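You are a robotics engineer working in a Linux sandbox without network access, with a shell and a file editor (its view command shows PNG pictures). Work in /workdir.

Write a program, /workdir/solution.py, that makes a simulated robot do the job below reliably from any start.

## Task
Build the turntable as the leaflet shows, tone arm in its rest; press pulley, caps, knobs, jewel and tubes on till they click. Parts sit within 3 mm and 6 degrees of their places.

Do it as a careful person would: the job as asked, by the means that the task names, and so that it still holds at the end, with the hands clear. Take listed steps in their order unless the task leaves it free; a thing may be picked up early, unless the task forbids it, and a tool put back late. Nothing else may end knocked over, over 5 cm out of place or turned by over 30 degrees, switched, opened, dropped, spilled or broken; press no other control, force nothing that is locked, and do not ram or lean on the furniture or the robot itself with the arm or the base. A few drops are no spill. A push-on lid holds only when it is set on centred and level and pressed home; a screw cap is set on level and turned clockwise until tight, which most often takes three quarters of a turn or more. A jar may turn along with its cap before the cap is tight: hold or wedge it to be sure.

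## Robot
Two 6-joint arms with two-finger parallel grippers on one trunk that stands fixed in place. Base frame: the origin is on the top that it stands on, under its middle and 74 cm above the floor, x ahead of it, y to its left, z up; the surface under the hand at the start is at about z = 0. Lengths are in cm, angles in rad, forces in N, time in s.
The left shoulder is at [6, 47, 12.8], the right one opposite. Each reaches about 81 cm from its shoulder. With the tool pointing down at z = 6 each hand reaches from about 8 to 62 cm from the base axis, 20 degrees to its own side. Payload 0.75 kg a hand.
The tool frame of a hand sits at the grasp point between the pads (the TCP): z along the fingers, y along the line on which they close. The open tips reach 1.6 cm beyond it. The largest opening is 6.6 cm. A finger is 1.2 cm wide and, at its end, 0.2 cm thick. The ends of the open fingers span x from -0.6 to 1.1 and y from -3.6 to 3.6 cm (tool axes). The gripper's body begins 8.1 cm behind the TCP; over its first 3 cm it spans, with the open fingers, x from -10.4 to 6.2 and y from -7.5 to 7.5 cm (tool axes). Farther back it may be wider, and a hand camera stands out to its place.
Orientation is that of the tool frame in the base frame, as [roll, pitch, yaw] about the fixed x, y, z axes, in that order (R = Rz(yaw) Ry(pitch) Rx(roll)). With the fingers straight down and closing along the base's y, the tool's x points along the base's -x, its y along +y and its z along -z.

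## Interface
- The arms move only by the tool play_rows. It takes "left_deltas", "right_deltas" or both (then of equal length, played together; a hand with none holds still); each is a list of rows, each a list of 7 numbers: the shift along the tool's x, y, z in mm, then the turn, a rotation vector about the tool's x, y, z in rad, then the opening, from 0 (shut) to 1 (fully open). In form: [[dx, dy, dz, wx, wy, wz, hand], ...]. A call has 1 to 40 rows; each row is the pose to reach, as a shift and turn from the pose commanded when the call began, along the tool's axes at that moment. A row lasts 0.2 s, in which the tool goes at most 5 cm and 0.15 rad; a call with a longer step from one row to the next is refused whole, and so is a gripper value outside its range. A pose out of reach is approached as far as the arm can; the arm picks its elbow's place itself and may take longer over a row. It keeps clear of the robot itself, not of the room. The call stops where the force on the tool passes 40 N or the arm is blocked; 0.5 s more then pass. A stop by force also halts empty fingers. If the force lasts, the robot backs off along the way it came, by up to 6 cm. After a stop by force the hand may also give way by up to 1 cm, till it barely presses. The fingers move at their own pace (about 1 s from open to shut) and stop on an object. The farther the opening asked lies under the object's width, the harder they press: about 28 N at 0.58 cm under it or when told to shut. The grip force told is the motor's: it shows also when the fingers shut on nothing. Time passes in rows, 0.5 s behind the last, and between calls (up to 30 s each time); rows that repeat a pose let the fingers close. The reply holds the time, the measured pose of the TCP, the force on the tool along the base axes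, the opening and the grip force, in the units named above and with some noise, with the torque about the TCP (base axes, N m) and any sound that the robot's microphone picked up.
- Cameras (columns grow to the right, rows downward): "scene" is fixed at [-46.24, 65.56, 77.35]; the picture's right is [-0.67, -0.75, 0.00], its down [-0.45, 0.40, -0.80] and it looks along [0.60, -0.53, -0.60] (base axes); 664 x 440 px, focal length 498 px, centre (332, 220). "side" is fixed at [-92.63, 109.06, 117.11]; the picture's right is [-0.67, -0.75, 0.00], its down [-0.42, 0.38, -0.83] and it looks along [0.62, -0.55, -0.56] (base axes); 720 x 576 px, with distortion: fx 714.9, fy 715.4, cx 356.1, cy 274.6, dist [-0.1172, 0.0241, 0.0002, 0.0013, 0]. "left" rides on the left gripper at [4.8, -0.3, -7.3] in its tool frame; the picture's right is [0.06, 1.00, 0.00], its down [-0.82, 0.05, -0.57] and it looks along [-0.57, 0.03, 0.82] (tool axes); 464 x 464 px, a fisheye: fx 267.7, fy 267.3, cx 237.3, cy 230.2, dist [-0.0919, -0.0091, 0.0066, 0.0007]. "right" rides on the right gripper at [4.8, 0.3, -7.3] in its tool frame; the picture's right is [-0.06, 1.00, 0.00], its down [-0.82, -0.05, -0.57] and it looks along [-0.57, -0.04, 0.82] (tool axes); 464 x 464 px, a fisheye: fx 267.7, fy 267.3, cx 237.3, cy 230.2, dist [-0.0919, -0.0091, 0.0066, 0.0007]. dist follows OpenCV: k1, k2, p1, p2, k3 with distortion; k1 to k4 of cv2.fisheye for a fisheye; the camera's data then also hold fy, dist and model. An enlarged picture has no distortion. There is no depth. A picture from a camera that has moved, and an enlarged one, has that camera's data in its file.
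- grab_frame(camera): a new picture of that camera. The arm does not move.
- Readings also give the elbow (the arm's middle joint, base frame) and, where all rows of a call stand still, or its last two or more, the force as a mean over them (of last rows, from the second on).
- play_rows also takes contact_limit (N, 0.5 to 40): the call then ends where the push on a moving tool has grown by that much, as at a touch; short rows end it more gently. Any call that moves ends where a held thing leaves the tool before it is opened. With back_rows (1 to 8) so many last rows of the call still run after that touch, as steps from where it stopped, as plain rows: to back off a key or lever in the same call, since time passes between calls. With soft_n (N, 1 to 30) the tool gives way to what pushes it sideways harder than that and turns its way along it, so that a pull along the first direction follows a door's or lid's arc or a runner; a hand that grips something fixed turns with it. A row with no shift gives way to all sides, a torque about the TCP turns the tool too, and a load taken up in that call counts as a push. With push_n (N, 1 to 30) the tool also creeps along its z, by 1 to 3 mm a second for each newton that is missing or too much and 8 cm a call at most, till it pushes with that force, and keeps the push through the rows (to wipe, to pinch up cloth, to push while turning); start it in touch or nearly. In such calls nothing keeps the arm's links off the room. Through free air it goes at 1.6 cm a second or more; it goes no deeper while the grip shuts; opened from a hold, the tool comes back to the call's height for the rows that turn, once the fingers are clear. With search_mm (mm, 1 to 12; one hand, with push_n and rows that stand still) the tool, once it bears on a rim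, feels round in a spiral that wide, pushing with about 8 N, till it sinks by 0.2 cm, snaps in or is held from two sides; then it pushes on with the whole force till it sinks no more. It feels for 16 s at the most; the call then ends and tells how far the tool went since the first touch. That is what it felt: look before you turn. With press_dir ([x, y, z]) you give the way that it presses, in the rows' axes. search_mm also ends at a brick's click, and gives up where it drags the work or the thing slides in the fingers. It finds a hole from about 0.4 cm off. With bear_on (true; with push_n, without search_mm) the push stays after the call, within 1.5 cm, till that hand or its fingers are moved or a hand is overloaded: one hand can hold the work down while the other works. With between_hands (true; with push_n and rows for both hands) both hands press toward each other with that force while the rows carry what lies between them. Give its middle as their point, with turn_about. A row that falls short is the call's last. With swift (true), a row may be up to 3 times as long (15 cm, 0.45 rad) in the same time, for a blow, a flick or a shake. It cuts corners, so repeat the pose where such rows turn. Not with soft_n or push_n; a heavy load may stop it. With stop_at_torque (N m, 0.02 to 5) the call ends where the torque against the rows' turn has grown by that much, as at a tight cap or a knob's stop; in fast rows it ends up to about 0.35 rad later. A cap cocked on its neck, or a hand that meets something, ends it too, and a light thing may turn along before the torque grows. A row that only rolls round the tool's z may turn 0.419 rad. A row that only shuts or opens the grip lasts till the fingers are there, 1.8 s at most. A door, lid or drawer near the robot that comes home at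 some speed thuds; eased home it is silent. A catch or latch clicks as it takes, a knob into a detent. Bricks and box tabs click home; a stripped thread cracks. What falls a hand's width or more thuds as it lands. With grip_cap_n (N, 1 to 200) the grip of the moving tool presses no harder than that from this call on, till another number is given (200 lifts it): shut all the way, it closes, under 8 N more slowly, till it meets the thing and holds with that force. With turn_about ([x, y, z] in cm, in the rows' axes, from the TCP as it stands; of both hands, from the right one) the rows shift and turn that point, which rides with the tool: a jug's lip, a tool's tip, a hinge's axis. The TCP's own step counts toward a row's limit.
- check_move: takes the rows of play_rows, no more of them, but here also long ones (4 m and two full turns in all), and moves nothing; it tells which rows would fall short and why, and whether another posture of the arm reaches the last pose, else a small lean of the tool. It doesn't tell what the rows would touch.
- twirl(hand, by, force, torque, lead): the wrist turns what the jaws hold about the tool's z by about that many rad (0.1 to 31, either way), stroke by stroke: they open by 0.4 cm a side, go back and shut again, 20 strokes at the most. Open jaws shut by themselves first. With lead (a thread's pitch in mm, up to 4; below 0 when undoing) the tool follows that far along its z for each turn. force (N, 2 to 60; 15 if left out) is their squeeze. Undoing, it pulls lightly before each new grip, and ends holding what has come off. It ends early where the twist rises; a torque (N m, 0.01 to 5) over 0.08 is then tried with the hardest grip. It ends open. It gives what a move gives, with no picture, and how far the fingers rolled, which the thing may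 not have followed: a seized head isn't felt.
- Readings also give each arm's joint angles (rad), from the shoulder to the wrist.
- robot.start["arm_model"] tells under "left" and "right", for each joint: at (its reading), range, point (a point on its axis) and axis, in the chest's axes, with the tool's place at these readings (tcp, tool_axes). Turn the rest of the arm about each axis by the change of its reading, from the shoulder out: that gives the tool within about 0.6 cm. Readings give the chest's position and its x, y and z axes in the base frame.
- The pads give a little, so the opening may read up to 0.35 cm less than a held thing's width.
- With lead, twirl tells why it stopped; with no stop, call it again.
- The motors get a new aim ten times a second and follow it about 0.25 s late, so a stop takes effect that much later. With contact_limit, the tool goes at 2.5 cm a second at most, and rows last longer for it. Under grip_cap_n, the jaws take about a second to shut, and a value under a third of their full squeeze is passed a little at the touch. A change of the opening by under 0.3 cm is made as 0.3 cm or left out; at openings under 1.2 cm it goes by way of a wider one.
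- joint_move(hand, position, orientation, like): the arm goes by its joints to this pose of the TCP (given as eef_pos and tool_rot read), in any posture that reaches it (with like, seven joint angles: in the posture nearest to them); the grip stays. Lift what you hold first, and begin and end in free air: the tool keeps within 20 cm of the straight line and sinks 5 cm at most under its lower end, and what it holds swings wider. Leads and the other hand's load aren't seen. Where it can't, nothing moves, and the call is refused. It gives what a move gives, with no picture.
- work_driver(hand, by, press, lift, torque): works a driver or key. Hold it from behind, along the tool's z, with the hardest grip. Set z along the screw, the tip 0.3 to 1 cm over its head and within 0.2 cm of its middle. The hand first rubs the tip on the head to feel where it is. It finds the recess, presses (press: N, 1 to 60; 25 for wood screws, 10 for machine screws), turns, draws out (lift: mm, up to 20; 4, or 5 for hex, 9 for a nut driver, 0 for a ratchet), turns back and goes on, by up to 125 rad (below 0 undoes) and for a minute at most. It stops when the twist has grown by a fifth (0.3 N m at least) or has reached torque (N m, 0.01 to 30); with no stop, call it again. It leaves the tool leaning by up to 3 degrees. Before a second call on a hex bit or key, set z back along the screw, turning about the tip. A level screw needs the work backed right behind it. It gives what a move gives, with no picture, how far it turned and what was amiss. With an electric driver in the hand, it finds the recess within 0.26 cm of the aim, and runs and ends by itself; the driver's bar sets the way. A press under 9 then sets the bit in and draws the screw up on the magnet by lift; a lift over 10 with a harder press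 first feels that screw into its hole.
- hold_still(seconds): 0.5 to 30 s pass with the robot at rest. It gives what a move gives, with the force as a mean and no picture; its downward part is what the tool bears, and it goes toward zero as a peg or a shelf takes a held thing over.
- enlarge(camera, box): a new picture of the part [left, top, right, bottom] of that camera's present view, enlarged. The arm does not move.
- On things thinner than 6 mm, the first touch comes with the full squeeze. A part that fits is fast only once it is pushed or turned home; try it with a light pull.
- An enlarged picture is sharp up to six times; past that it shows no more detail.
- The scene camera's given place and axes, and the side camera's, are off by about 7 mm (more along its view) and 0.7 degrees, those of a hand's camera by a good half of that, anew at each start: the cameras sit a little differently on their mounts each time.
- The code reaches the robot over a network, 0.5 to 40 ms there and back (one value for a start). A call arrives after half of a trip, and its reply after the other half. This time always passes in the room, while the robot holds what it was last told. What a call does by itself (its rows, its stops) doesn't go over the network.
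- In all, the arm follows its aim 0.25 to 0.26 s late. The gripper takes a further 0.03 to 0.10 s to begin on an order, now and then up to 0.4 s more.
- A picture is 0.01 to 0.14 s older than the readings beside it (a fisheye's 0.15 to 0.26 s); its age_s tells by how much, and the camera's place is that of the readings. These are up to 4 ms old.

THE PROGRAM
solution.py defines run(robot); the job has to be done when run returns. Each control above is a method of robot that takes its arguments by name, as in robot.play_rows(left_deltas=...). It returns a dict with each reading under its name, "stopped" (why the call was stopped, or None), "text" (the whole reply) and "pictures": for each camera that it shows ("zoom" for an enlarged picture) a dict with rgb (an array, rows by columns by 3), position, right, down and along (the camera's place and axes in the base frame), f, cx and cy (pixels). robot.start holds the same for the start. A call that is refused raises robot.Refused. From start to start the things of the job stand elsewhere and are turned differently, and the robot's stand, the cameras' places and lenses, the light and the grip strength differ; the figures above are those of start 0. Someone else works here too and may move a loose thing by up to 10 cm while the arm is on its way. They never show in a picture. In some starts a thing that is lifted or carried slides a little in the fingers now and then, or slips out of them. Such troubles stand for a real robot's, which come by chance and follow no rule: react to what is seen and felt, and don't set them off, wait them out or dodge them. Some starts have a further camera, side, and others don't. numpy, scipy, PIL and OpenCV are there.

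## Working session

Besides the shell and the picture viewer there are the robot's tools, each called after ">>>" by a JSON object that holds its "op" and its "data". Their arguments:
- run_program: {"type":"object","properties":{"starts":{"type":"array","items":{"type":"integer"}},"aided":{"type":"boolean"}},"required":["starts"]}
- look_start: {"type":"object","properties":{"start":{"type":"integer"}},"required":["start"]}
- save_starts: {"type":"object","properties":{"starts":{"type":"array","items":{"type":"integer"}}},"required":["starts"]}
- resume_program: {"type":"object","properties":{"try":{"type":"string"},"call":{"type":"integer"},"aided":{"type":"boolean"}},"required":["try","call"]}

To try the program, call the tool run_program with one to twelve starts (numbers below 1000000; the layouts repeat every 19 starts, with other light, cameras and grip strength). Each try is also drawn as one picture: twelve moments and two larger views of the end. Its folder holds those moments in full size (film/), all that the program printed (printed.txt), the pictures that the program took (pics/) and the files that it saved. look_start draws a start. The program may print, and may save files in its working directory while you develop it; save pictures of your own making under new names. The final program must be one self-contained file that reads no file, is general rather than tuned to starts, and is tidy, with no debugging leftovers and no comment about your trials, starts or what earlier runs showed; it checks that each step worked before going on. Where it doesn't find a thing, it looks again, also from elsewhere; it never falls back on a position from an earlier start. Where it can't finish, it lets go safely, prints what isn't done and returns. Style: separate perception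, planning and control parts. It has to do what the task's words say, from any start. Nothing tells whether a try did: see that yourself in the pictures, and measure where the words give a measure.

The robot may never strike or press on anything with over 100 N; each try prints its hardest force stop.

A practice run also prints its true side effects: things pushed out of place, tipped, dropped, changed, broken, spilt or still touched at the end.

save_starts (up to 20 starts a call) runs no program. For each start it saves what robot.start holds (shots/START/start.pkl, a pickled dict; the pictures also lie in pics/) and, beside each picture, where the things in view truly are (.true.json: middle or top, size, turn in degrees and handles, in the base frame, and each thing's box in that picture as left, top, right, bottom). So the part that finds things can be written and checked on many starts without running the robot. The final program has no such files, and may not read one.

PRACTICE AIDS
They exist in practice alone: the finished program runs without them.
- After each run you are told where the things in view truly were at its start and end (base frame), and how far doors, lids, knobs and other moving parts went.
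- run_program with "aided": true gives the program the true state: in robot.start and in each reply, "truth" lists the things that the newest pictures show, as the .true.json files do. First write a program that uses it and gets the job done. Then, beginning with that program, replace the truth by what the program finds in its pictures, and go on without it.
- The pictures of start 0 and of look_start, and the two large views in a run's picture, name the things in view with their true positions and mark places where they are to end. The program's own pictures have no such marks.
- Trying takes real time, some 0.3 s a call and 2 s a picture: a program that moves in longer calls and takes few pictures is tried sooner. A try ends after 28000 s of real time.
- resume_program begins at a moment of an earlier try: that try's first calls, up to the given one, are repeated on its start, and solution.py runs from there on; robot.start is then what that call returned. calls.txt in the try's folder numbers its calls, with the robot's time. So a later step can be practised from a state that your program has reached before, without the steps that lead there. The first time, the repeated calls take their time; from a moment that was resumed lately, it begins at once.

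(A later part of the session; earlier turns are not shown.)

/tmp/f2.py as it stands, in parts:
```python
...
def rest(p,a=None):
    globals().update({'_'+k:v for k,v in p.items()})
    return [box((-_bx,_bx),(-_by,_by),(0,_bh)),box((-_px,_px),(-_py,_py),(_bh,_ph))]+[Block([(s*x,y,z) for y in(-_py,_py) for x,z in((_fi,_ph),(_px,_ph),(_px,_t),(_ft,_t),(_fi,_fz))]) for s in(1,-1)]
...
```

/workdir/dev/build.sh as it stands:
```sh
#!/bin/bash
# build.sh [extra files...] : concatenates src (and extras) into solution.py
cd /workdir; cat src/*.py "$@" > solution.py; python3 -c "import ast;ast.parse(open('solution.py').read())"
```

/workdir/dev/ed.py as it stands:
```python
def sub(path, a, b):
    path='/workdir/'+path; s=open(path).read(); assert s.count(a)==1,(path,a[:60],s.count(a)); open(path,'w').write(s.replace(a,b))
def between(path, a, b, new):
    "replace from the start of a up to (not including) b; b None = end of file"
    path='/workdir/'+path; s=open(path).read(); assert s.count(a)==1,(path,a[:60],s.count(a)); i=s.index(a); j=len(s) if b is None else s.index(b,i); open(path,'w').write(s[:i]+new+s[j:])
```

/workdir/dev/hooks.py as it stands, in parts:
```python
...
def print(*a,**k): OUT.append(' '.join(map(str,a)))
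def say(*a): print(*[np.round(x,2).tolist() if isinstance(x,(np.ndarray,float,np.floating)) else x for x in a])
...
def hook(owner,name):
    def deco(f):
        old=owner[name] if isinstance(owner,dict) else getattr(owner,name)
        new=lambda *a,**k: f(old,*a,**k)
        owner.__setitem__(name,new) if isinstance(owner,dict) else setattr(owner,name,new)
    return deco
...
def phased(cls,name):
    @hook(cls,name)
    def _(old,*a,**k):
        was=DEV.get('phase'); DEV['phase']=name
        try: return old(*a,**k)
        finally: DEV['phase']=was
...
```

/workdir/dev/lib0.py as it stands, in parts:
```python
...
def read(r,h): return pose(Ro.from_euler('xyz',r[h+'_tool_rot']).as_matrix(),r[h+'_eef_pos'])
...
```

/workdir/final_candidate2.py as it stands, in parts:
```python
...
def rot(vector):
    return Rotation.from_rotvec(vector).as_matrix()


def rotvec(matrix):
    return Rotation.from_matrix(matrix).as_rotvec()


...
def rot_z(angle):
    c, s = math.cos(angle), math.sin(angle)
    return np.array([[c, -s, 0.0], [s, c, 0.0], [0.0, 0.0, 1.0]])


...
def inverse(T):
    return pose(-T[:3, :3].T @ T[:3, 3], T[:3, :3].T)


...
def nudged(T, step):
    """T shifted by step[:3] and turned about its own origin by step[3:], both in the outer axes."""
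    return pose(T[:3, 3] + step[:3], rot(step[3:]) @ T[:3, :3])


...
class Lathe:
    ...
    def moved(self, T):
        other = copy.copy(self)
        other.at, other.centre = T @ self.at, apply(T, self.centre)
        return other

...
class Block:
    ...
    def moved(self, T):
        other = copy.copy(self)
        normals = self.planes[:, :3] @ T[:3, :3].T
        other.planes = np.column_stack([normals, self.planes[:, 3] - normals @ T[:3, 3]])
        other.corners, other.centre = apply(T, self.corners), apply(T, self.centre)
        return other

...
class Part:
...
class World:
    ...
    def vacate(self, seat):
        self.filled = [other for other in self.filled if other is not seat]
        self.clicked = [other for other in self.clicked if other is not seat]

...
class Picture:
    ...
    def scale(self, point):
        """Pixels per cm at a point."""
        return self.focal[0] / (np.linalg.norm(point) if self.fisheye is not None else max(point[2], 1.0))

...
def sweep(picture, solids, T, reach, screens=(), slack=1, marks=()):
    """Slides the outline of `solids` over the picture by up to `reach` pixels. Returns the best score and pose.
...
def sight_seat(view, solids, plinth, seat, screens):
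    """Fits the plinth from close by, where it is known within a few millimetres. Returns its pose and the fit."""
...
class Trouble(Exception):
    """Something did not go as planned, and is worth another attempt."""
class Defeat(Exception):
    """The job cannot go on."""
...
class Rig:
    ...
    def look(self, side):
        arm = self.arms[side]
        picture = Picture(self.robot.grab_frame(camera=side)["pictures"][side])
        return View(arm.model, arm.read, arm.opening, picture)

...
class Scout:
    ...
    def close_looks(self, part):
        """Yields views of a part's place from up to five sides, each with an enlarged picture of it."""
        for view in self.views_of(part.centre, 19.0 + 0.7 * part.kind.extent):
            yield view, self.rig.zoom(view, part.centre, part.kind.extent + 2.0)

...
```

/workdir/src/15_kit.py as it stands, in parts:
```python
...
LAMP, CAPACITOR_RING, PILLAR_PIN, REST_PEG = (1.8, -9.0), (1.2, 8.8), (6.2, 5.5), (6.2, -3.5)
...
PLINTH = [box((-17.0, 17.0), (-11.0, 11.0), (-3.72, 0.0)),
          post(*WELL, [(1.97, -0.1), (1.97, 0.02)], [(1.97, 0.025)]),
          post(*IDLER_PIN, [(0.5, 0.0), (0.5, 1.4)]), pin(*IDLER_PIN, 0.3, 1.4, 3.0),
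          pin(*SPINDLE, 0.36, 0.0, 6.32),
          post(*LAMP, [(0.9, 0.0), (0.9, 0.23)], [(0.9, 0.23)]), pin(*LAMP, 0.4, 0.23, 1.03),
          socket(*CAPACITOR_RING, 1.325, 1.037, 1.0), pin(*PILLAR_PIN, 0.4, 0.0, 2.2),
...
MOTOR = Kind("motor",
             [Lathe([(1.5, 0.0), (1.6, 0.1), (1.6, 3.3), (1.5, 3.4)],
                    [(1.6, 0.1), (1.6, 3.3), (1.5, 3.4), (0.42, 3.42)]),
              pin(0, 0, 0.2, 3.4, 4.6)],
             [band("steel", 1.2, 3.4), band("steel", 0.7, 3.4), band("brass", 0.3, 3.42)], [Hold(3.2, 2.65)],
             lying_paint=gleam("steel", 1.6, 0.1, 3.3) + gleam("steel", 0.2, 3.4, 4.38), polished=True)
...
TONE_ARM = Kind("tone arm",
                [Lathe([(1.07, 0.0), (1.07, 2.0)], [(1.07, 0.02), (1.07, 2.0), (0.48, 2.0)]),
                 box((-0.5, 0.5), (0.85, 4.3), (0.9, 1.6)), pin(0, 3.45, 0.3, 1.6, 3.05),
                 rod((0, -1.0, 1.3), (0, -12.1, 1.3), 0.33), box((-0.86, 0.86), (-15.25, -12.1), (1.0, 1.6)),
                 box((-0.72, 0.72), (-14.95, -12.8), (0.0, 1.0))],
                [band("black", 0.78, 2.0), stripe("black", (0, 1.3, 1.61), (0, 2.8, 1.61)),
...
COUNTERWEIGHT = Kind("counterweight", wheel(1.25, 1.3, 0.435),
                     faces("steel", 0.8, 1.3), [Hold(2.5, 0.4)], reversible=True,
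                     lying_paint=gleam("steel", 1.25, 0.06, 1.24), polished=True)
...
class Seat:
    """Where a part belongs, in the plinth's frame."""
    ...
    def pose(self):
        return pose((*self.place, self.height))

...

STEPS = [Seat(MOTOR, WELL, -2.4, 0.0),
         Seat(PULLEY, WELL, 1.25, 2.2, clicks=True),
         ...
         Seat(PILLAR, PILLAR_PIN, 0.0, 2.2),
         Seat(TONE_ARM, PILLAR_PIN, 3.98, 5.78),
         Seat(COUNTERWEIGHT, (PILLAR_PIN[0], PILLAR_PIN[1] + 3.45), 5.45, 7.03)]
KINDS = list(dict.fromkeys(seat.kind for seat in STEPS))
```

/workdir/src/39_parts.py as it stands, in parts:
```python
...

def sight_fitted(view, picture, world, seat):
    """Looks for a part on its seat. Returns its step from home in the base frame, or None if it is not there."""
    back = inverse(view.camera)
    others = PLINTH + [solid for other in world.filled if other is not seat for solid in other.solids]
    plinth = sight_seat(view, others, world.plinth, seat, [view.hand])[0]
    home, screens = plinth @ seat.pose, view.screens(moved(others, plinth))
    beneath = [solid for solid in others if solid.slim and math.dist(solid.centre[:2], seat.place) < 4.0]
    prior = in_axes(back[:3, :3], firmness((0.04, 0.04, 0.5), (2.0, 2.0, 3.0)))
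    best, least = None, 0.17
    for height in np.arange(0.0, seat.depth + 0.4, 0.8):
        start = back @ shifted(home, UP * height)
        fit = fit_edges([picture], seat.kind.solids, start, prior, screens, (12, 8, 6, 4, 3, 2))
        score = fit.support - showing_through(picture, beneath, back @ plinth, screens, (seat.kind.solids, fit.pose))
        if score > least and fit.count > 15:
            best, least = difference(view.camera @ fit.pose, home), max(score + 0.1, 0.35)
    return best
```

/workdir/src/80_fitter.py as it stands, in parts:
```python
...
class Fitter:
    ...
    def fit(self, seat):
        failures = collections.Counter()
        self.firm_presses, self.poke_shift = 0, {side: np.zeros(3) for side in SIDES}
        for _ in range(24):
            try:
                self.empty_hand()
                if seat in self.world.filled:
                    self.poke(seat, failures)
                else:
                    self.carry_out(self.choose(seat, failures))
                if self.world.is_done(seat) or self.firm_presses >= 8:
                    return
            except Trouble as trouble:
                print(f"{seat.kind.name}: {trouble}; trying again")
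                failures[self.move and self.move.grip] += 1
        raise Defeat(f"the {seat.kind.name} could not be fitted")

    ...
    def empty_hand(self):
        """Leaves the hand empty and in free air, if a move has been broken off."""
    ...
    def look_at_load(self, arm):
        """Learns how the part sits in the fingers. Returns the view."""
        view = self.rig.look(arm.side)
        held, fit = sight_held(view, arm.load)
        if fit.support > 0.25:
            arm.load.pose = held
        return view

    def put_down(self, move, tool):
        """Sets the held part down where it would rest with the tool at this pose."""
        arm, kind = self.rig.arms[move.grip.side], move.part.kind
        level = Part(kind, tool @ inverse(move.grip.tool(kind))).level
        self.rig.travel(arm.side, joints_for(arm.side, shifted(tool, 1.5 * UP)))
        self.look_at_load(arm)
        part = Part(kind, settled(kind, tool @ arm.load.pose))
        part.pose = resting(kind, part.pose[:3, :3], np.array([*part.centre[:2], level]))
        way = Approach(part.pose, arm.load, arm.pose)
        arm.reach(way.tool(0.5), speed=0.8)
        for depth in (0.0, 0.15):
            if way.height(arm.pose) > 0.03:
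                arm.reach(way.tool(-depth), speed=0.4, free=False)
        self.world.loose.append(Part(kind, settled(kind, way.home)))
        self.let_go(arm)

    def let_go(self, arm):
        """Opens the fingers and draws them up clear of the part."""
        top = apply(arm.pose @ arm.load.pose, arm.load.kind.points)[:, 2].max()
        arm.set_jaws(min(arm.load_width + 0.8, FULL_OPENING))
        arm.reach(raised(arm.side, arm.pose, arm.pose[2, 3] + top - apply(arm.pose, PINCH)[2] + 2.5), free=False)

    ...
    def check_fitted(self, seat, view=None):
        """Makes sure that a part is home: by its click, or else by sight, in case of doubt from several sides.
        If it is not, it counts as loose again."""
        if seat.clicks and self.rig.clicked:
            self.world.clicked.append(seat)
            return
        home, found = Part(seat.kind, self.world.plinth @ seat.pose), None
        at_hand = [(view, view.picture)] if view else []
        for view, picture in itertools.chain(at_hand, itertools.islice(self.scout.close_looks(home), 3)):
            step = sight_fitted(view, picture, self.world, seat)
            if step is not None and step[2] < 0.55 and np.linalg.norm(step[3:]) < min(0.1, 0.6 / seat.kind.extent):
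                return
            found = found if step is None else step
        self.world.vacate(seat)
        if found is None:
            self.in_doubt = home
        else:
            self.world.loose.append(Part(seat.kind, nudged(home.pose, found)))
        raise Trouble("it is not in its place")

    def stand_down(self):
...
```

```bash
cd /workdir && for d in runs/050_start* runs/049_start8[568]; do [ -f $d/dev.txt ] && { echo "== $d"; awk '/^18 tone/{p=1} p' $d/dev.txt | grep -E '^ (down|press|after)' | cut -c1-150; }; done; grep -n "^class Approach" -A40 src/55_moves.py; cat src/60_control.py | sed -n 60,165p
```

```text
== runs/050_start100
 down [-0.03, -0.09, 2.15] [1.26, 0.16] [0.02, 0.08]
 press 1,0,3 (2,8,16)  -1,0,4 (3,6,-1)  -1,-3,-3 (0,-3,12)  
 after 0.54 0.14 [-0.01, -0.0, -0.02] [0.0, -0.0, 0.0]
 down [0.03, -0.03, 2.05] [1.03, 0.2] [-0.01, -0.04]
 press 0,0,4 (-1,-4,20)  0,-1,5 (-2,-5,19)  2,4,1 (-2,-4,20)  
 after 0.55 0.13 [-0.01, 0.02, 0.38] [-1.0, -1.0, -0.0]
== runs/050_start101
 down [0.0, -0.03, 2.06] [1.26, -0.03] [-0.01, -0.03]
 press 0,1,2 (-1,-3,-3)  -1,-1,8 (1,-4,-15)  4,7,4 (2,0,-14)  
 after 0.54 0.09 [-0.0, -0.02, -0.04] [1.0, -0.0, 0.0]
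 down [0.01, 0.07, 2.1] [1.24, 0.69, 0.11] [0.01, -0.07]
 press 8,11,1 (1,-7,11)  -2,-3,7 (6,-18,0)  5,8,2 (11,-9,-2)  
 after 0.36 0.09 [0.0, -0.02, -0.17] [1.0, 0.0, 0.0]
== runs/050_start102
 down [0.0, 0.04, 2.17] [0.81, 0.03] [0.08, 0.12]
 press 7,-12,0 (8,12,3)  1,0,7 (0,3,-11)  3,-4,0 (5,-3,-7)  
 after 0.5 0.13 [-0.0, -0.03, 0.01] [1.0, -0.0, -1.0]
 down [0.11, -0.07, 1.94] [1.7, 1.49] [-0.16, -0.17]
 down [-0.04, 0.01, 1.85] [1.43, 0.46, 0.13] [0.03, 0.05]
 press 5,9,0 (3,5,13)  -4,-7,4 (12,0,4)  -4,-7,-2 (15,-6,10)  
 after 0.58 0.08 [0.0, -0.03, 0.18] [1.0, -1.0, -0.0]
== runs/050_start103
 down [0.01, 0.03, 2.12] [1.2, 0.07] [-0.08, -0.11]
 press 1,-1,3 (-8,-11,7)  1,3,5 (-8,-3,1)  1,2,0 (-8,-3,-1)  
 after 0.51 0.09 [-0.03, -0.0, -0.04] [0.0, -1.0, 0.0]
 down [0.05, 0.0, 2.01] [1.06, 0.18] [0.01, 0.01]
 press 1,0,6 (1,1,18)  0,0,4 (1,-3,13)  0,-1,0 (3,-8,11)  
 after 0.55 0.13 [-0.03, 0.03, 0.39] [-1.0, -1.0, 0.0]
== runs/050_start96
 down [0.01, -0.01, 2.21] [1.11, -0.09] [-0.04, -0.04]
 press 3,3,5 (-4,-4,-9)  -2,-2,8 (-3,-6,-9)  3,3,2 (-3,-6,-9)  
 after 0.56 0.09 [-0.01, -0.03, -0.11] [1.0, -0.0, 0.0]
 down [-0.02, 0.03, 1.83] [1.07, 0.01] [0.01, 0.05]
 press -5,-6,2 (1,5,1)  -3,-4,6 (9,-5,-3)  5,3,1 (12,0,-3)  
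 after 0.44 0.05 [-0.0, -0.01, -0.09] [1.0, -0.0, 0.0]
== runs/050_start97
 down [-0.05, 0.0, 2.17] [1.05, 0.1] [-0.0, 0.05]
 press 11,11,1 (0,5,10)  -2,0,8 (5,-7,-3)  -4,-3,-1 (-5,-11,-3)  
 after 0.57 0.21 [-0.01, -0.04, 0.14] [2.0, 0.0, 0.0]
 down [-0.09, 0.07, 2.01] [0.94, 0.17] [0.0, 0.06]
 press 1,2,2 (0,6,17)  -3,-3,3 (11,0,-3)  3,3,2 (13,2,-3)  
 after 0.52 0.09 [-0.01, 0.01, 0.02] [-0.0, -0.0, -0.0]
== runs/050_start98
 down [0.02, 0.04, 2.29] [1.3, -0.01] [-0.01, -0.02]
 press 2,-2,1 (-1,-2,-1)  -1,4,3 (2,-1,-14)  -2,2,0 (0,5,-3)  
 after 0.46 0.06 [0.0, -0.05, -0.06] [3.0, 0.0, 0.0]
 down [-0.09, 0.02, 1.83] [0.96, 0.08] [0.02, 0.07]
 press -4,5,0 (2,7,8)  -1,3,4 (5,6,5)  -4,6,-3 (-1,14,12)  
 after 0.44 0.14 [-0.0, 0.02, 0.04] [-1.0, -0.0, 0.0]
== runs/050_start99
 down [0.03, -0.03, 2.2] [1.49, 1.36, 0.31, 0.1] [0.08, -0.04]
 press 8,-11,2 (8,-4,10)  5,-6,9 (7,3,-4)  -5,6,-3 (-2,12,11)  
 after 0.52 0.15 [-0.0, 0.01, -0.04] [-0.0, -0.0, 1.0]
 down [-0.01, 0.04, 1.99] [0.9, 0.24] [0.14, -0.14]
 press 0,0,4 (14,-14,24)  0,2,5 (11,-12,14)  2,-3,1 (13,-12,16)  
 after 0.54 0.1 [-0.01, -0.02, 0.15] [1.0, -0.0, 0.0]
== runs/049_start85
 down [-0.02, -0.04, 2.16] [1.33, 0.19] [0.03, -0.02]
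 press 1,0,2 (3,-2,19)  0,0,3 (-6,3,1)  1,-2,0 (-6,3,0)  
 after 0.5 0.1 [-0.0, 0.01, 0.0] [-0.0, -0.0, -0.0]
 down [-0.02, 0.01, 1.94] [1.15, 0.16] [-0.01, -0.12]
 press 0,-2,2 (-1,-12,16)  0,-1,3 (-6,-4,8)  0,-1,0 (-8,-7,8)  
 after 0.55 0.11 [-0.04, -0.02, 0.36] [0.0, -1.0, -0.0]
== runs/049_start86
 down [0.04, -0.11, 1.76] [1.12, 0.09] [0.01, -0.0]
 press 10,17,3 (1,0,9)  2,5,2 (-5,-3,8)  -3,-7,-2 (-6,-8,10)  
 after 0.56 0.21 [-0.01, -0.01, -0.03] [0.0, 0.0, 0.0]
 down [-0.03, 0.03, 1.99] [0.22] [-0.03, -0.01]
 press 6,7,2 (-3,-1,22)  10,14,4 (2,-12,11)  1,3,0 (3,-8,11)  
 after 0.43 0.12 [-0.03, -0.03, 0.19] [2.0, -1.0, 0.0]
== runs/049_start88
 down [-0.05, -0.02, 2.09] [1.32, 0.26, 0.09] [-0.03, -0.07]
 press -6,9,0 (-3,-7,9)  3,-3,9 (-4,-7,-16)  -5,10,-2 (-3,-5,-12)  
 after 0.53 0.11 [-0.0, -0.01, -0.1] [1.0, -0.0, 0.0]
 down [-0.03, 0.02, 2.05] [1.21, 0.11] [0.03, 0.05]
 press 0,-1,2 (3,5,11)  -1,2,4 (7,10,-3)  4,-5,2 (17,-1,0)  
 after 0.51 0.07 [-0.0, 0.01, 0.06] [-0.0, -0.0, 0.0]
289:class Approach:
290-    """The straight way down of a held part to the pose `at`, turned as little as can be from how it is held now."""
291-
292-    def __init__(self, at, load, tool):
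293-        now, turns = (tool @ load.pose)[:3, :3], load.kind.turns
294-        options = [at[:3, :3] @ rot_z(2 * math.pi * k / turns) for k in range(turns)]
295-        options = options or [turn_between(now[:, 2], at[:3, 2]) @ now]
296-        self.home = pose(at[:3, 3], max(options, key=lambda rotation: np.trace(rotation @ now.T)))
297-        self.held = load.pose
298-
299-    def tool(self, height):
300-        """The tool's pose with the part so high above its home."""
301-        return shifted(self.home, UP * height) @ inverse(self.held)
302-
303-    def foot(self, tool):
304-        return (tool @ self.held)[:3, 3]
305-
306-    def height(self, tool):
307-        return self.foot(tool)[2] - self.home[2, 3]
308-
309-

    @property
    def pose(self):
        return tool_pose(self.side, self.joints)

    @property
    def holds(self):
        return self.load is not None and abs(self.opening + 0.1 - self.load_width) < 0.35

    def lead(self, q, forward):
        load = gravity_load(self.side, q)
        return np.where(forward, LEAD_FORWARD[0] + LEAD_FORWARD[1] * load + self.trim[0],
                        LEAD_BACKWARD[0] + LEAD_BACKWARD[1] * load + self.trim[1])

    def send(self, control, **arguments):
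        try:
            reply = control(**arguments)
        except self.robot.Refused as refusal:
            raise Trouble(f"the {self.side} arm refused a move ({refusal})") from refusal
        self.note(reply)
        return reply

    def jump(self, q):
        """Goes to these joint readings in the robot's own way, which also makes the arm's aim known."""
        T = tool_pose(self.side, q)
        flip = -1.0 if self.side == "left" else 1.0
        like = [flip * q[0], q[1], 0.0, q[2], flip * q[3], q[4], flip * q[5]]
        self.send(self.robot.joint_move, hand=self.side, position=T[:3, 3].tolist(), like=np.array(like).tolist(),
                  orientation=Rotation.from_matrix(T[:3, :3]).as_euler("xyz").tolist())
        self.aim, self.aim_known = q.copy(), True

    def rows_to(self, aims, jaws):
        back = inverse(tool_pose(self.side, self.aim))
        steps = [back @ tool_pose(self.side, aim) for aim in aims]
        return [(10 * step[:3, 3]).tolist() + rotvec(step[:3, :3]).tolist() + [jaws] for step in steps]

    def play(self, aims):
        aims = [q for a, b in zip([self.aim, *aims], aims) for q in bridged(self.side, a, b)]
        for first in range(0, len(aims), 40):
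            batch = aims[first:first + 40]
            reply = self.send(self.robot.play_rows, **{f"{self.side}_deltas": self.rows_to(batch, self.jaws)})
            self.aim = batch[-1]
            stopped = reply["stopped"] or "as far as the arm can" in reply["text"]
            if stopped:
                self.aim, self.aim_known = self.read.copy(), False
            if self.load and not self.holds:
                raise Trouble(f"the {self.side} hand does not hold the part")
            if stopped:
                raise Trouble(f"the {self.side} arm was stopped")

    def follow(self, path, rest=1, free=True):
        """Runs through true joint angles, a row each. In `free` air, what the joints miss trims their leads."""
        at, aim, aims = self.read, self.aim, []
        way = np.zeros(6, int)
        for q in map(self.model.read_joints, path):
            moves, forward = np.abs(q - at) > JOINT_TOLERANCE, q > at
            aim, at = np.where(moves, q + self.lead(q, forward), aim), np.where(moves, q, at)
            way = np.where(moves, np.where(forward, 1, -1), way)
            aims.append(aim)
        self.play(aims + [aim] * rest)
        if free and self.aim_known and self.read[2] > 0.75:
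            miss = np.clip(at - self.read, -TRIM_LIMIT, TRIM_LIMIT)
            self.trim = np.clip(self.trim + 0.45 * miss * [way > 0, way < 0], -TRIM_LIMIT, TRIM_LIMIT)

    def reach(self, *poses, speed=2.0, **options):
        """Takes the tool through these poses in straight lines."""
        poses = [self.pose, *poses]
        path = [self.joints] + [q for a, b in zip(poses, poses[1:]) for q in straight(self.side, a, b)]
        self.follow(paced(self.side, path, speed), **options)

    def settle(self, goal, aside, along):
        """Corrects the tool till it is near enough to the goal, sideways and in height."""
        for _ in range(4):
            miss = difference(goal, self.pose)
            if np.linalg.norm(miss[:2]) < aside and abs(miss[2]) < along and abs(miss[5]) < 0.012:
                break
            self.follow([joints_for(self.side, goal)])

    def press(self, tool, point, force, wiggle=0.0):
        """Pushes straight down at a point, with the tool drawn towards a pose. A side force may circle meanwhile."""
        q = self.model.read_joints(joints_for(self.side, tool))
        sinking = joints_for(self.side, shifted(tool, -0.5 * UP)) > joints_for(self.side, tool)
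        pushes = [-force * UP]
        if wiggle:
            pushes += [rot_z(k * math.pi / 3) @ [wiggle, 0.0, -force] for k in range(7)] + pushes
        aims = [q + self.lead(q, sinking) + wind_up(self.side, self.joints, push, point) for push in pushes]
        self.play(self.ramp(aims[0]) + aims)

    def relax(self):
        """Takes the load off the joints, leaving the tool where it is."""
        self.play(self.ramp(self.read + (self.lead(self.read, True) + self.lead(self.read, False)) / 2))

    def ramp(self, aim):
        return list(np.linspace(self.aim, aim, 2 + int(np.abs(aim - self.aim).max() / 0.03))[1:])

    def set_jaws(self, opening):
        self.jaws, self.load = opening / FULL_OPENING, None
        self.play([self.aim])

    def grasp(self, load, width):
        """Shuts the fingers and checks that they have met something of this width."""
        self.set_jaws(0.0)
        self.load, self.load_width = load, width
        self.play([self.aim])
```

```bash
cd /workdir && sed -n 112,127p src/70_scout.py; grep -n "def pin_down" -B32 -A22 src/39_parts.py; grep -n "^class Part" -A48 src/*.py | cut -d- -f3-; grep -n "def next_move" -A40 src/55_moves.py; cat dev/res.py
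```

```text
    def views_of(self, point, distance, first=0):
        """Yields views of a point from above, each from another side than those before."""
        rig, things, options = self.rig, self.world.things(), []
        for leans, further in itertools.product(((0.0, 0.3, 0.6), (-0.3, -0.6), (0.9,)), (0.0, 7.0, 14.0, 21.0)):
            if len(options) < 4:
                options += [(side, q) for side in SIDES for q in viewpoints(
                    rig.obstacles(side), rig.models[side].camera, point, (distance + further,), leans, (0, 90, -90))]
        options.sort(key=lambda option: posture_cost(option[1]) + (option[0] != rig.working))
        eyes = [(tool_pose(side, q) @ rig.models[side].camera)[:3, 3] for side, q in options]
        clear = [i for i, eye in enumerate(eyes) if not hidden_by(things, eye, point[None])[0]]
        if len(clear) > 5:
            options, eyes = [options[i] for i in clear], [eyes[i] for i in clear]
        return filter(None, (self.look_from(*options[i]) for i in spread_out(eyes, 5)[first:]))

    def close_looks(self, part):
143-        u, v = np.round(self.picture.project(point)).astype(int)
144-        return image[v, u]
145-
146-    def ground_about(self, kind, T, level):
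147-        """The share of bare ground in a ring round the part's outline. The black platter counts for half."""
148-        outline = np.zeros(self.hues.shape[:2], np.uint8)
149-        for solid in kind.solids:
150-            corners = self.picture.project(apply(T, solid.surface(0.4)))
151-            cv2.fillConvexPoly(outline, cv2.convexHull(corners.clip(-2000, 2000).astype(np.int32)), 1)
152-        away = cv2.distanceTransform(1 - outline, cv2.DIST_L2, 3) / self.picture.scale(T[:3, 3])
153-        ring = np.argwhere((away > 0.2) & (away < 0.45))[::7]
154-        points = plane_hits(self.camera[:3, 3], self.picture.rays(ring[:, ::-1]) @ self.camera[:3, :3].T, level + 0.1)
155-        v, u = ring[showing(self.picture, inverse(self.camera), points, self.screens)].T
156-        on_platter = abs(level - MAT_HEIGHT) < 0.8 or level > DECK_HEIGHT + 3.5
157-        ground = self.suits("black") / 2 if on_platter else np.maximum(self.suits("table"), self.suits("wood"))
158-        return float(ground[v, u].mean()) if len(v) else 0.3
159-
160-    def recognise(self, options, through, reach, level, most=7):
161-        """Sightings of parts in any of these postures about the point `through`; at `most` so many."""
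162-        tries = [self.try_out(kind, rotation, through, level, reach) for kind, rotation in options]
163-        chosen, each = [], most if len({kind for kind, _ in options}) == 1 else 3
164-        for _, part in sorted(tries, key=lambda entry: -entry[0]):
165-            if len(chosen) < most and sum(other.kind is part.kind for other in chosen) < each:
166-                chosen.append(part)
167-        return [self.refine(part) for part in chosen]
168-
169-    def confirm(self, part, reach):
170-        """The sighting of a part that is expected within `reach` cm of its place."""
171-        slid = self.try_out(part.kind, part.pose[:3, :3], part.centre, part.level, reach)[1]
172-        starts = [slid, part] if np.linalg.norm(slid.centre - part.centre) > 0.5 else [slid]
173-        return best_first(map(self.refine, starts))[0]
174-
175:    def pin_down(self, part):
176-        """The sighting of a part that is about to be taken. If it is unsure, all places nearby are tried."""
177-        sighting = self.confirm(part, 1.5)
178-        shifts = () if sighting.score > SURE else (-0.45, -0.15, 0.15, 0.45)
179-        starts = [Part(part.kind, shifted(part.pose, (x, y, 0.0))) for x in shifts for y in shifts]
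180-        return best_first([sighting, *map(self.refine, starts)])[0]
181-
182-
183-def best_first(sightings):
184-    return sorted(sightings, key=lambda sighting: -sighting.score)
185-
186-
187-class Inquiry:
188-    """Works out from several closeups what a thing that has been glimpsed is, and how it lies."""
189-
190-    def __init__(self, world, glimpsed):
191-        self.world, self.glimpsed = world, glimpsed
192-        self.closeups = []
193-        self.guesses = {}      # for each part that it may be, the sightings in all the closeups
194-
195-    def add(self, closeup):
196-        for part, sightings in self.guesses.items():
197-            sightings.append(closeup.confirm(part, 0.6))
src/22_room.py:37:class Part:
    kind: Kind
    pose: np.ndarray
    confirmed: bool = False     # views from several sides agree on it
    can_wait: bool = False      # it is in the way of nothing, and will still be in reach when it is due

    @property
    def solids(self):
        return moved(self.kind.solids, self.pose)

    @property
    def centre(self):
        return apply(self.pose, self.kind.centre)

    @property
    def level(self):
        """The height of what it rests on."""
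        lowest = apply(self.pose, self.kind.points)[:, 2].min()
        return next((level for level in (0.0, DECK_HEIGHT) if abs(lowest - level) < 0.6), lowest)

    def matches(self, other):
        """Whether this is the same part in the same place."""
        return self.kind is other.kind and math.dist(self.centre, other.centre) < 0.7

    def lies_like(self, other):
        """Whether this is a part of the same kind in much the same posture."""
        alike = np.diag(self.pose[:3, :3].T @ other.pose[:3, :3])
        axis = abs(alike[2]) if self.kind.reversible else alike[2]
        return self.kind is other.kind and min(axis, (1.0, alike[0], abs(alike[0]))[self.kind.turns]) > 0.85


class World:
    """What is known of the table and the things on it."""

    def __init__(self):
        self.plinth = None
        self.stand = UNSEEN_STAND
        self.table = SAFE_AREA
        self.loose = []      # parts that lie about
        self.filled = []     # seats that have their part
        self.clicked = []    # seats whose part has been heard to click
        self.missed = []     # parts that the fingers did not get where they had been seen

    def is_done(self, seat):
        return seat in self.filled and (seat in self.clicked or not seat.clicks)

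    def vacate(self, seat):
        self.filled = [other for other in self.filled if other is not seat]
        self.clicked = [other for other in self.clicked if other is not seat]
260:def next_move(world, seat, in_reach, failures):
261-    """The next move towards filling a seat, or None. Parts that lie on the turntable, would be hemmed in later,
262-    or hem in the part that is due, are moved aside first."""
263-    def planner(part, at=world):
264-        return Planner(at, part, in_reach, failures)
265-
266-    def first_aside(parts):
267-        for part in parts:
268-            later, its_seat = world.when_due(part.kind, False)
269-            if part.kind is not seat.kind and (move := planner(part, later).move_aside(world, its_seat)):
270-                return move
271-        return None
272-
273-    def best_move(parts):
274-        moves = filter(None, (planner(part).first_move(seat) for part in parts if part.kind is seat.kind))
275-        return min(moves, key=lambda move: move.cost, default=None)
276-
277-    for part in world.loose:
278-        if part.level == 0.0 and not part.can_wait:
279-            later = world.when_due(part.kind, True)[0]
280-            later.plinth = shifted(world.plinth, DOUBT * world.outward(part.centre))
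281-            cost = planner(part, later).cost_to_take()
282-            part.can_wait = cost < 0.85 or cost < planner(part).cost_to_take() + 0.5
283-    urgent = [part for part in world.loose if not part.can_wait]
284-    beside = (part for part in world.loose for due in world.loose
285-              if due.kind is seat.kind and math.dist(part.centre, due.centre) < part.kind.extent + 7.0)
286-    return first_aside(urgent) or best_move(urgent) or best_move(world.loose) or first_aside(beside)
287-
288-
289-class Approach:
290-    """The straight way down of a held part to the pose `at`, turned as little as can be from how it is held now."""
291-
292-    def __init__(self, at, load, tool):
293-        now, turns = (tool @ load.pose)[:3, :3], load.kind.turns
294-        options = [at[:3, :3] @ rot_z(2 * math.pi * k / turns) for k in range(turns)]
295-        options = options or [turn_between(now[:, 2], at[:3, 2]) @ now]
296-        self.home = pose(at[:3, 3], max(options, key=lambda rotation: np.trace(rotation @ now.T)))
297-        self.held = load.pose
298-
299-    def tool(self, height):
300-        """The tool's pose with the part so high above its home."""
# res.py run start step [until] [call=N] : builds solution.py that resumes at the beginning of that step,
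# or (call=N) at the look numbered N within it with the world as logged then; prints the call number
import sys,pickle,base64,zlib,os
opt=dict(a.split('=') for a in sys.argv if '=' in a); A=[int(a) for a in sys.argv[1:] if '=' not in a]
run,s,step=A[:3]; D=f'/workdir/runs/{run:03d}_start{s}/'; L=pickle.load(open(D+'log.pkl','rb'))
l=[l for l in L if l['what']=='step' and l['step']==step][0]; S=dict(l['state'],n=l['n'])
if 'call' in opt:
    n=S['n']=int(opt['call']); C=pickle.load(open(D+'calls.pkl','rb'))[:n]; S['world']=[l for l in L if l['n']<=n][-1]['world']; S['unclicked']=[step]
    for c in C[l['n']:]:
        if 'aim2' in c: S['arms'][c['side']].update(aim=c['aim2'],jaws=c['op']/6.6); S['working']=c['side']
open('/tmp/resume.py','w').write("RESUME=%r\n"%base64.b64encode(zlib.compress(pickle.dumps(S))).decode()+(f"DEV['until']={A[3]}\n" if len(A)>3 else ''))
os.system('/workdir/dev/build.sh dev/hooks.py /tmp/resume.py '+opt.get('extra','')); print(f'{run:03d}_start{s}',S['n'])
```

```bash
cd /workdir && sed -n 1,141p src/39_parts.py; grep -n "def first_move" -B62 -A22 src/55_moves.py
```

```text
# =============================================================================
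# Perception: telling the parts apart
# =============================================================================

# The scores from which a sighting is ...
SURE = 0.5            # believed from one view
CONVINCING = 0.46     # believed if several views agree
RECOGNISED = 0.42     # believed where the part was expected
LIKELY = 0.37         # believed if the part shows nowhere else
FAINT = 0.3           # worth another look


def is_lying(T):
    return bool(abs(T[2, 2]) < 0.5)


def resting(kind, rotation, place):
    """The pose of a part so turned that rests on the level of `place`, with its middle above that point."""
    offset = rotation @ kind.centre
    return pose(place - [offset[0], offset[1], (kind.points @ rotation[2]).min()], rotation)


def settled(kind, T):
    """A sighted pose, levelled to the nearest way in which the part can rest."""
    rotation = T[:3, :3]
    lowest = math.atan2(-rotation[2, 1], -rotation[2, 0])
    spins = [rot_z(2 * math.pi * k / kind.turns) for k in range(kind.turns)] or [rot_z(lowest)]
    up = max((spin @ rest[2] for spin in spins for rest in kind.rests), key=lambda up: up @ rotation[2])
    rotation = turn_between(rotation @ up, UP) @ rotation
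    if not kind.turns and abs(up[2]) < 0.9:
        rotation = rotation @ rot_z(lowest)
    return pose(apply(T, kind.centre) - rotation @ kind.centre, rotation)


def is_propped(kind, T):
    """Whether a pose is clearly none in which the part can rest by itself."""
    return bool(np.linalg.norm(difference(settled(kind, T), T)[3:5]) > min(0.14, 0.5 / kind.extent))


def postures(kind, ways_up):
    """The turns that a part may have with these ways up."""
    count = max(24, 12 * round(kind.extent / 1.7)) if kind.turns else 24
    headings = [rot_z(2 * math.pi * k / count) for k in range(count)]
    on_end = headings[:count // kind.turns if kind.turns else 1]
    return [(kind, heading @ up) for up in ways_up for heading in (on_end if abs(up[2, 2]) > 0.999 else headings)]


def as_packed(kinds):
    """The postures in which parts come in the kit."""
    return [posture for kind in kinds for posture in postures(kind, [LYING if kind is TUBE else UPRIGHT])]


def as_fallen(kinds):
    return [posture for kind in kinds for posture in postures(kind, kind.rests)]


def as_propped(kinds):
    return [posture for kind in kinds for posture in postures(kind, kind.leanings)]


@dataclass
class Sighting:
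    part: Part
    edges: float       # how well the outline, the colours and the bare ground about it bear it out, each 0 to 1
    colours: float
    ground: float

    @property
    def score(self):
        return self.edges ** 0.5 * self.colours ** 0.3 * self.ground ** 0.2


class Closeup:
    """An enlarged part of a view, in which parts are looked for. `others` are solids that may hide them."""

    def __init__(self, view, picture, others):
        self.view, self.picture, self.screens = view, picture, view.screens(others)
        self.camera = view.camera
        self.hues = view.hues(picture)
        self._suits = {}
        self.free = 1 - self.covered([solid for solid in others if solid.slim])
        self.over_deck = self.covered([solid for solid in others if not solid.slim])

    def covered(self, solids):
        """How far each pixel shows any of the solids, 0 to 1."""
        far = apply(self.camera, 90.0 * self.picture.grid(4))
        taken = hidden_by(solids, self.camera[:3, 3], far.reshape(-1, 3)).reshape(far.shape[:2])
        return cv2.resize(taken.astype(np.float32), tuple(self.picture.size))

    def unlike(self, paint):
        middle, spread = PAINTS[paint]
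        return (((self.hues - np.float32(middle)) / np.float32(spread)) ** 2).sum(2)

    def suits(self, paint):
        """How well each pixel that shows no other part suits a paint, 0 to 1. The deck must not pass for orange."""
        if paint not in self._suits:
            self._suits[paint] = self.free / (1 + (self.unlike(paint) / 6) ** 2)
            if paint == "orange":
                wooden = np.clip((self.unlike(paint) - self.unlike("wood") + 3) / 3, 0, 1)
                self._suits[paint] *= 1 - self.over_deck * wooden
        return self._suits[paint]

    def marks(self, kind, T):
        """The part's painted points that show, and not just edge on, when it is at T in the camera's frame;
        with their paints."""
        points, paints = kind.marks(is_lying(self.camera @ T))
        shown = showing(self.picture, T, points, self.screens)
        for aside in ((1, 0, 0), (-0.5, 0.87, 0), (-0.5, -0.87, 0)):
            shown &= ~hidden_by(kind.solids, apply(inverse(T), 0.25 * T[2, 3] * np.array(aside)), points)
        return [(points[i], paints[i]) for i in np.flatnonzero(shown)]

    def lay(self, kind, rotation, through, level):
        """The pose of a part resting on `level` whose middle shows in line with the point `through`."""
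        eye = self.camera[:3, 3]
        height = apply(resting(kind, rotation, UP * level), kind.centre)[2]
        place = plane_hits(eye, unit(through - eye), height)
        return resting(kind, rotation, np.array([place[0], place[1], level]))

    def try_out(self, kind, rotation, through, level, reach):
        """Slides one posture over the picture within `reach` cm. Returns the score and where it suits best."""
        T = inverse(self.camera) @ self.lay(kind, rotation, through, level)
        marks = [(point, self.suits(paint)) for point, paint in self.marks(kind, T)]
        score, T = sweep(self.picture, kind.solids, T, reach * self.picture.scale(T[:3, 3]), self.screens, 3, marks)
        return score, Part(kind, self.lay(kind, rotation, apply(self.camera @ T, kind.centre), level))

    def refine(self, part):
        """Fits a part closely and judges the fit."""
        kind, back, propped = part.kind, inverse(self.camera), is_propped(part.kind, part.pose)
        rise, slant = (1.0, 15.0) if propped else (0.25, 6.0) if part.level else (0.15, 0.7)
        prior = in_axes(back[:3, :3], firmness((0.6, 0.6, rise), (slant, slant, 8.0)))
        reaches = (14, 12, 8, 5, 3, 2) if propped else (12, 8, 5, 3, 2)
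        fit = fit_edges([self.picture], kind.solids, back @ part.pose, prior, self.screens, reaches)
        whole = len(edges_in(self.picture, kind.solids, fit.pose)[0])
        in_picture = self.picture.shows(apply(fit.pose, kind.points)).mean() * fit.count / max(whole, 1)
        marks = self.marks(kind, fit.pose)
        colours = np.mean([self.value(self.suits(paint), apply(fit.pose, point)) for point, paint in marks] or [0.5])
        edges = fit.support * min(1.0, in_picture / 0.6) / (0.7 if kind.polished and is_lying(part.pose) else 1.0)
        found = self.camera @ fit.pose
        found = Part(kind, found if propped and is_propped(kind, found) else settled(kind, found))
        return Sighting(found, edges, float(colours), self.ground_about(kind, fit.pose, part.level))

123-    seat: Seat
124-    cost: float           # of this move and those that must follow
125-
126-    @property
127-    def hover(self):
128-        """The tool's pose with the part a little above its seat's mouth."""
129-        return raised(self.grip.side, self.place, self.place[2, 3] + self.seat.depth + 1.2)
130-
131-
132-Link = collections.namedtuple("Link", "cost grip start end")
133-
134-
135-class Planner:
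136-    """Finds the cheapest chain of moves that brings a part to its seat, by way of free places if need be.
137-
138-    `in_reach` tells whether the robot allows a tool pose; `failures` counts the vain attempts with each grip.
139-    """
140-
141-    MOVE_COST = 1.0
142-
143-    def __init__(self, world, part, in_reach, failures):
144-        self.world, self.part, self.kind = world, part, part.kind
145-        self.in_reach, self.failures = in_reach, failures
146-        self.obstacles = {side: Obstacles(side, world, part) for side in SIDES}
147-        self.start = Station(part, 1.5, self.obstacles)
148-        self.levels = (0.0, DECK_HEIGHT)
149-        self.upright = part.pose[2, 2] > 0.7
150-        self.grips = [Grip(side, hold, tilt) for hold in self.kind.holds for tilt in self.tilts(hold) for side in SIDES]
151-
152-    def tilts(self, hold):
153-        """The tilts of the hand that are worth trying with a hold."""
154-        if hold.endwise:
155-            return (-20, -30, -40, -50, -145) if is_lying(self.part.pose) else ()
156-        if hold.slope > 0.5:
157-            return () if self.upright else (0, 20, -20)
158-        return SLIGHT_TILTS + (() if self.upright else STEEP_TILTS)
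159-
160-    def easiest(self, grips, surcharge):
161-        """The grip with the cheapest stance at the part that the robot allows, and its cost; or None and infinity."""
162-        def cost(grip):
163-            return self.start.least_cost(grip) + surcharge(grip)
164-
165-        while (hope := cost(grip := min(grips, key=cost))) < math.inf:
166-            if self.start.stance(grip) and cost(grip) == hope and self.start.confirm(grip, self.in_reach):
167-                return grip, hope
168-        return None, math.inf
169-
170-    def cost_to_take(self):
171-        return self.easiest(self.grips, lambda grip: grip.hold.risk)[1]
172-
173-    def best_poke(self):
174-        """The best way to press the part down from above, and the tool's pose poised for it; or None."""
175-        pokes = [Poke(side, SHUT, tilt) for tilt in SLIGHT_TILTS + (4, -4, 8, -8) for side in SIDES]
176-        poke = self.easiest(pokes, lambda poke: 0.25 * self.failures[poke])[0]
177-        return poke and (poke, self.start.stance(poke).tool)
178-
179-    def move_aside(self, now, seat):
180-        """A move that can be made in the world `now`, and leaves the part where it can be taken in this one."""
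181-        self.start = Station(self.part, 1.5, {side: Obstacles(side, now, self.part) for side in SIDES})
182-        self.levels = (0.0,)
183-        return self.first_move(seat, direct=False)
184-
185:    def first_move(self, seat, direct=True):
186-        goal = Station(Part(self.kind, self.world.plinth @ seat.pose), seat.depth + 1.0, self.obstacles)
187-        while chain := self.cheapest_chain(self.start, goal, direct):
188-            if all(station.confirm(link.grip, self.in_reach) for link in chain for station in (link.start, link.end)):
189-                _, grip, start, end = chain[0]
190-                return Move(self.part, grip, start.stance(grip).tool, end.stance(grip).tool,
191-                            seat if end is goal else None, sum(link.cost for link in chain))
192-        return None
193-
194-    def cheapest_chain(self, start, goal, direct):
195-        best, least, visited = None, 30.0, set()
196-        queue = [(0.0, start, [])]
197-        while queue:
198-            queue.sort(key=lambda entry: entry[0])
199-            spent, here, chain = queue.pop(0)
200-            if (direct or chain) and (last := self.link(here, goal, least - spent, fitting=True)):
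201-                best, least = chain + [last], spent + last.cost
202-            if least - spent > 2 * self.MOVE_COST + (0.0 if self.upright else 2.0):
203-                for stop in self.free_stations:
204-                    if stop not in visited and (step := self.link(here, stop, least - spent - self.MOVE_COST)):
205-                        visited.add(stop)
206-                        queue.append((spent + step.cost, stop, chain + [step]))
207-        return best
```

```bash
cd /workdir && cat > /tmp/e.py <<'E'
exec(open('/workdir/dev/ed.py').read())
sub('src/15_kit.py','''STEPS = [Seat(MOTOR''','''ARM_SEAT = Seat(TONE_ARM, PILLAR_PIN, 3.98, 5.78)
WEIGHT_SEAT = Seat(COUNTERWEIGHT, (PILLAR_PIN[0], PILLAR_PIN[1] + 3.45), 5.45, 7.03)
STEPS = [Seat(MOTOR''')
sub('src/15_kit.py','''         Seat(TONE_ARM, PILLAR_PIN, 3.98, 5.78),
         Seat(COUNTERWEIGHT, (PILLAR_PIN[0], PILLAR_PIN[1] + 3.45), 5.45, 7.03)]''','''         ARM_SEAT,
         WEIGHT_SEAT]''')
sub('src/39_parts.py','''def sight_fitted(view, picture, world, seat):
    """Looks for a part on its seat. Returns its step from home in the base frame, or None if it is not there."""
    back = inverse(view.camera)
    others = PLINTH + [solid for other in world.filled if other is not seat for solid in other.solids]
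    plinth = sight_seat(view, others, world.plinth, seat, [view.hand])[0]
''','''def sight_surroundings(view, world, seat):
    """The solids of the turntable but for one seat's part, and their pose as it shows about that seat."""
    others = PLINTH + [solid for other in world.filled if other is not seat for solid in other.solids]
    return others, sight_seat(view, others, world.plinth, seat, [view.hand])[0]


def sight_fitted(view, picture, world, seat):
    """Looks for a part on its seat. Returns its step from home in the base frame, or None if it is not there."""
    back, (others, plinth) = inverse(view.camera), sight_surroundings(view, world, seat)
''')
s=open('src/39_parts.py').read()
s+='''def sight_swing(looks, world):
    """How the tone arm is tipped and swung on its pin, as all these looks show it; None if it does not show."""
    turns = [pose(rotation=rot_z(swing) @ rot([tip, 0.0, 0.0]))
             for swing in np.radians(np.arange(-90, 91, 2)) for tip in (-0.1, 0.0, 0.1)]
    scores = np.zeros(len(turns))
    for view, picture in looks:
        others, plinth = sight_surroundings(view, world, ARM_SEAT)
        home, screens = inverse(view.camera) @ plinth @ ARM_SEAT.pose, view.screens(moved(others, plinth))
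        reach = 0.25 * picture.scale(home[:3, 3])
        scores += [sweep(picture, TONE_ARM.solids, home @ turn, reach, screens, 2)[0] / len(looks) for turn in turns]
    return turns[np.argmax(scores)] if scores.max() > 1.5 * np.median(scores) else None


'''
open('src/39_parts.py','w').write(s)
sub('src/80_fitter.py','''                self.empty_hand()
                if seat in self.world.filled:''','''                self.empty_hand()
                if seat is WEIGHT_SEAT and failures:
                    self.keep_arm_in_rest()
                if seat in self.world.filled:''')
sub('src/80_fitter.py','''        self.let_go(arm)
        self.check_fitted(seat, self.rig.look(arm.side))
''','''        self.let_go(arm)
        self.move, view = None, self.rig.look(arm.side)
        outdated = seat is WEIGHT_SEAT and self.keep_arm_in_rest()
        self.check_fitted(seat, None if outdated else view)
''')
sub('src/80_fitter.py','''        self.world.vacate(seat)
        if found is None:
            self.in_doubt = home
        else:
            self.world.loose.append(Part(seat.kind, nudged(home.pose, found)))
        raise Trouble("it is not in its place")
''','''        self.count_as_loose(seat, None if found is None else nudged(home.pose, found))
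        raise Trouble("it is not in its place")

    def count_as_loose(self, seat, sighted):
        """Notes that a seat's part is not home, but at the `sighted` pose if there is one."""
        self.world.vacate(seat)
        if sighted is None:
            self.in_doubt = Part(seat.kind, self.world.plinth @ seat.pose)
        else:
            self.world.loose.append(Part(seat.kind, sighted))

    def keep_arm_in_rest(self):
        """Looks whether the work on its tail has tipped the tone arm out of its rest. If so, fits it anew,
        along with its counterweight if that is on. Returns whether it had to."""
        for attempt in range(5):
            home = Part(TONE_ARM, self.world.plinth @ ARM_SEAT.pose)
            turn = sight_swing(list(itertools.islice(self.scout.close_looks(home), 3)), self.world)
            if turn is not None and np.linalg.norm(rotvec(turn[:3, :3])) < 0.05:
                return attempt > 0
            print("The tone arm is out of its rest.")
            riding = [seat for seat in self.world.filled if seat is WEIGHT_SEAT]
            self.world.vacate(WEIGHT_SEAT)
            self.count_as_loose(ARM_SEAT, None if turn is None else home.pose @ turn)
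            if attempt < 4:
                self.fit(ARM_SEAT)
                self.world.filled += riding
        raise Defeat("the tone arm does not stay in its rest")
''')
E
python3 /tmp/e.py; cat >> dev/hooks.py <<'E'
@hook(globals(),'sight_swing')
def _(old,looks,world):
    t=time.process_time(); r=old(looks,world); say(' swing',len(looks),None if r is None else np.degrees(rotvec(r[:3,:3])),'cpu',time.process_time()-t,'call',len(CALLS)); return r
phased(Fitter,'keep_arm_in_rest')
E
bash dev/build.sh dev/hooks.py; grep -n "self.move" src/80_fitter.py
```

```text
17:        self.move = None            # the move under way
38:                failures[self.move and self.move.grip] += 1
61:        self.move = move
65:        self.move = None
74:        if self.move is None:
76:        arm = self.rig.arms[self.move.grip.side]
78:            self.put_down(self.move, self.move.pick)
80:            self.in_doubt.confirmed = self.move.part.confirmed
84:            arm.set_jaws(self.move.grip.opening)
87:        self.move = None
172:        self.move, view = None, self.rig.look(arm.side)
```

```bash
cd /workdir && python3 - <<'E'
exec(open('/workdir/dev/ed.py').read())
sub('src/80_fitter.py','self.move, view = None, self.rig.look(arm.side)','view = self.rig.look(arm.side)')
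E
bash dev/build.sh dev/hooks.py
```

```text
(no output)
```

>>> {"op": "run_program", "data": {"starts": [115], "aided": true}}

```text
start 115: the program ran to its end; ended at 970 s after 499 calls; force stops 0; side effects: none; picture: runs/054_start115/film.png
truly, at the start (base frame, cm): turntable plinth middle [31.6, -2.2, 5.5], turned -92.0 degrees; motor middle [23.4, 26.9, 2.3], turned -127.0 degrees; idler wheel middle [14.6, 2.2, 0.5], turned 172.0 degrees; thrust bearing middle [16.2, 26.1, 0.6], turned -74.0 degrees; drive drum middle [16.9, 35.8, 1.3], turned 58.0 degrees; platter middle [41.1, 33.9, 1.9], turned -103.0 degrees; counterweight middle [8.5, -15.9, 0.7], turned 97.0 degrees; arm rest middle [55.1, -29.8, 2.9], turned -40.0 degrees; arm pillar middle [35.4, -32.4, 2.9], turned 100.0 degrees; capacitor middle [9.5, -20.3, 1.9], turned 125.0 degrees; tone arm middle [24.5, -40.0, 1.6], turned -171.0 degrees; motor pulley middle [8.4, -34.3, 0.7], turned 110.0 degrees; idler cap middle [34.4, -51.9, 0.6], turned 56.0 degrees; spindle cap middle [60.2, -29.2, 0.7], turned -126.0 degrees; lamp jewel middle [44.7, -24.7, 0.7], turned 111.0 degrees; plain knob middle [41.3, -29.6, 0.9], turned 76.0 degrees
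truly, at the end (base frame, cm): turntable plinth middle [31.6, -2.3, 5.5], turned -93.0 degrees; motor middle [32.7, 10.6, 4.5], turned -144.0 degrees; idler wheel middle [34.5, 8.8, 6.5], turned 170.0 degrees; thrust bearing middle [32.4, 4.7, 5.2], turned -92.0 degrees; drive drum middle [32.4, 4.7, 7.0], turned 25.0 degrees; platter middle [32.4, 4.7, 8.1], turned -151.0 degrees; counterweight middle [40.1, -8.9, 11.0], turned 19.0 degrees; arm rest middle [27.8, -8.3, 7.5], turned 87.0 degrees; arm pillar middle [36.8, -8.7, 7.5], turned 128.0 degrees; capacitor middle [40.3, -3.8, 6.5], turned 152.0 degrees; tone arm middle [31.3, -8.5, 10.1], turned -93.0 degrees; motor pulley middle [32.7, 10.6, 6.5], turned 165.0 degrees; idler cap middle [34.5, 8.8, 7.5], turned 112.0 degrees; spindle cap middle [32.4, 4.7, 10.8], turned -144.0 degrees; lamp jewel middle [22.5, -3.7, 5.5], turned 168.0 degrees; plain knob middle [24.0, 13.0, 5.7], turned 135.0 degrees
The turntable is built.
```

```bash
cd /workdir && awk '/^18 tone/{p=1} p' runs/054_start115/dev.txt | cut -c1-170
```

```text
18 tone arm call 454
 move  right 90 0 up seat [24.28, -39.6, 1.54] cost 1.14 cpu 0
 hover 0.74 [24.35, -39.91, 1.56]
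 held 0.5 [-0.02, -0.02, -0.05] [-0.0, 0.0, -1.0]
 down [-0.03, 0.01, 2.09] [1.32, 0.13] [0.03, -0.06]
 press 0,0,2 (3,-6,13)  -1,-2,5 (0,-8,0)  0,0,0 (-1,-8,0)  
 after 0.58 0.12 [-0.01, -0.03, 0.02] [1.0, -0.0, -0.0]
19 counterweight call 470
 move  right 0 0 up seat [8.12, -15.67, 0.65] cost 1.05 cpu 0
 hover 0.7 [8.31, -16.1, 0.55]
 held 0.48 [0.03, 0.01, 0.05] [-0.0, 0.0, -0.0]
 down [-0.02, -0.02, 1.91] [1.13, 0.2] [0.05, -0.01]
 press 8,8,3 (5,-1,20)  -3,-5,4 (3,-13,16)  5,6,1 (10,-6,15)  
 swing 3 [0.0, 0.0, 0.0] cpu 3.61 call 498
 after 0.57 0.15 [-0.0, -0.02, -0.06] [1.0, -0.0, -0.0]
rss MB 406
The turntable is built.
```

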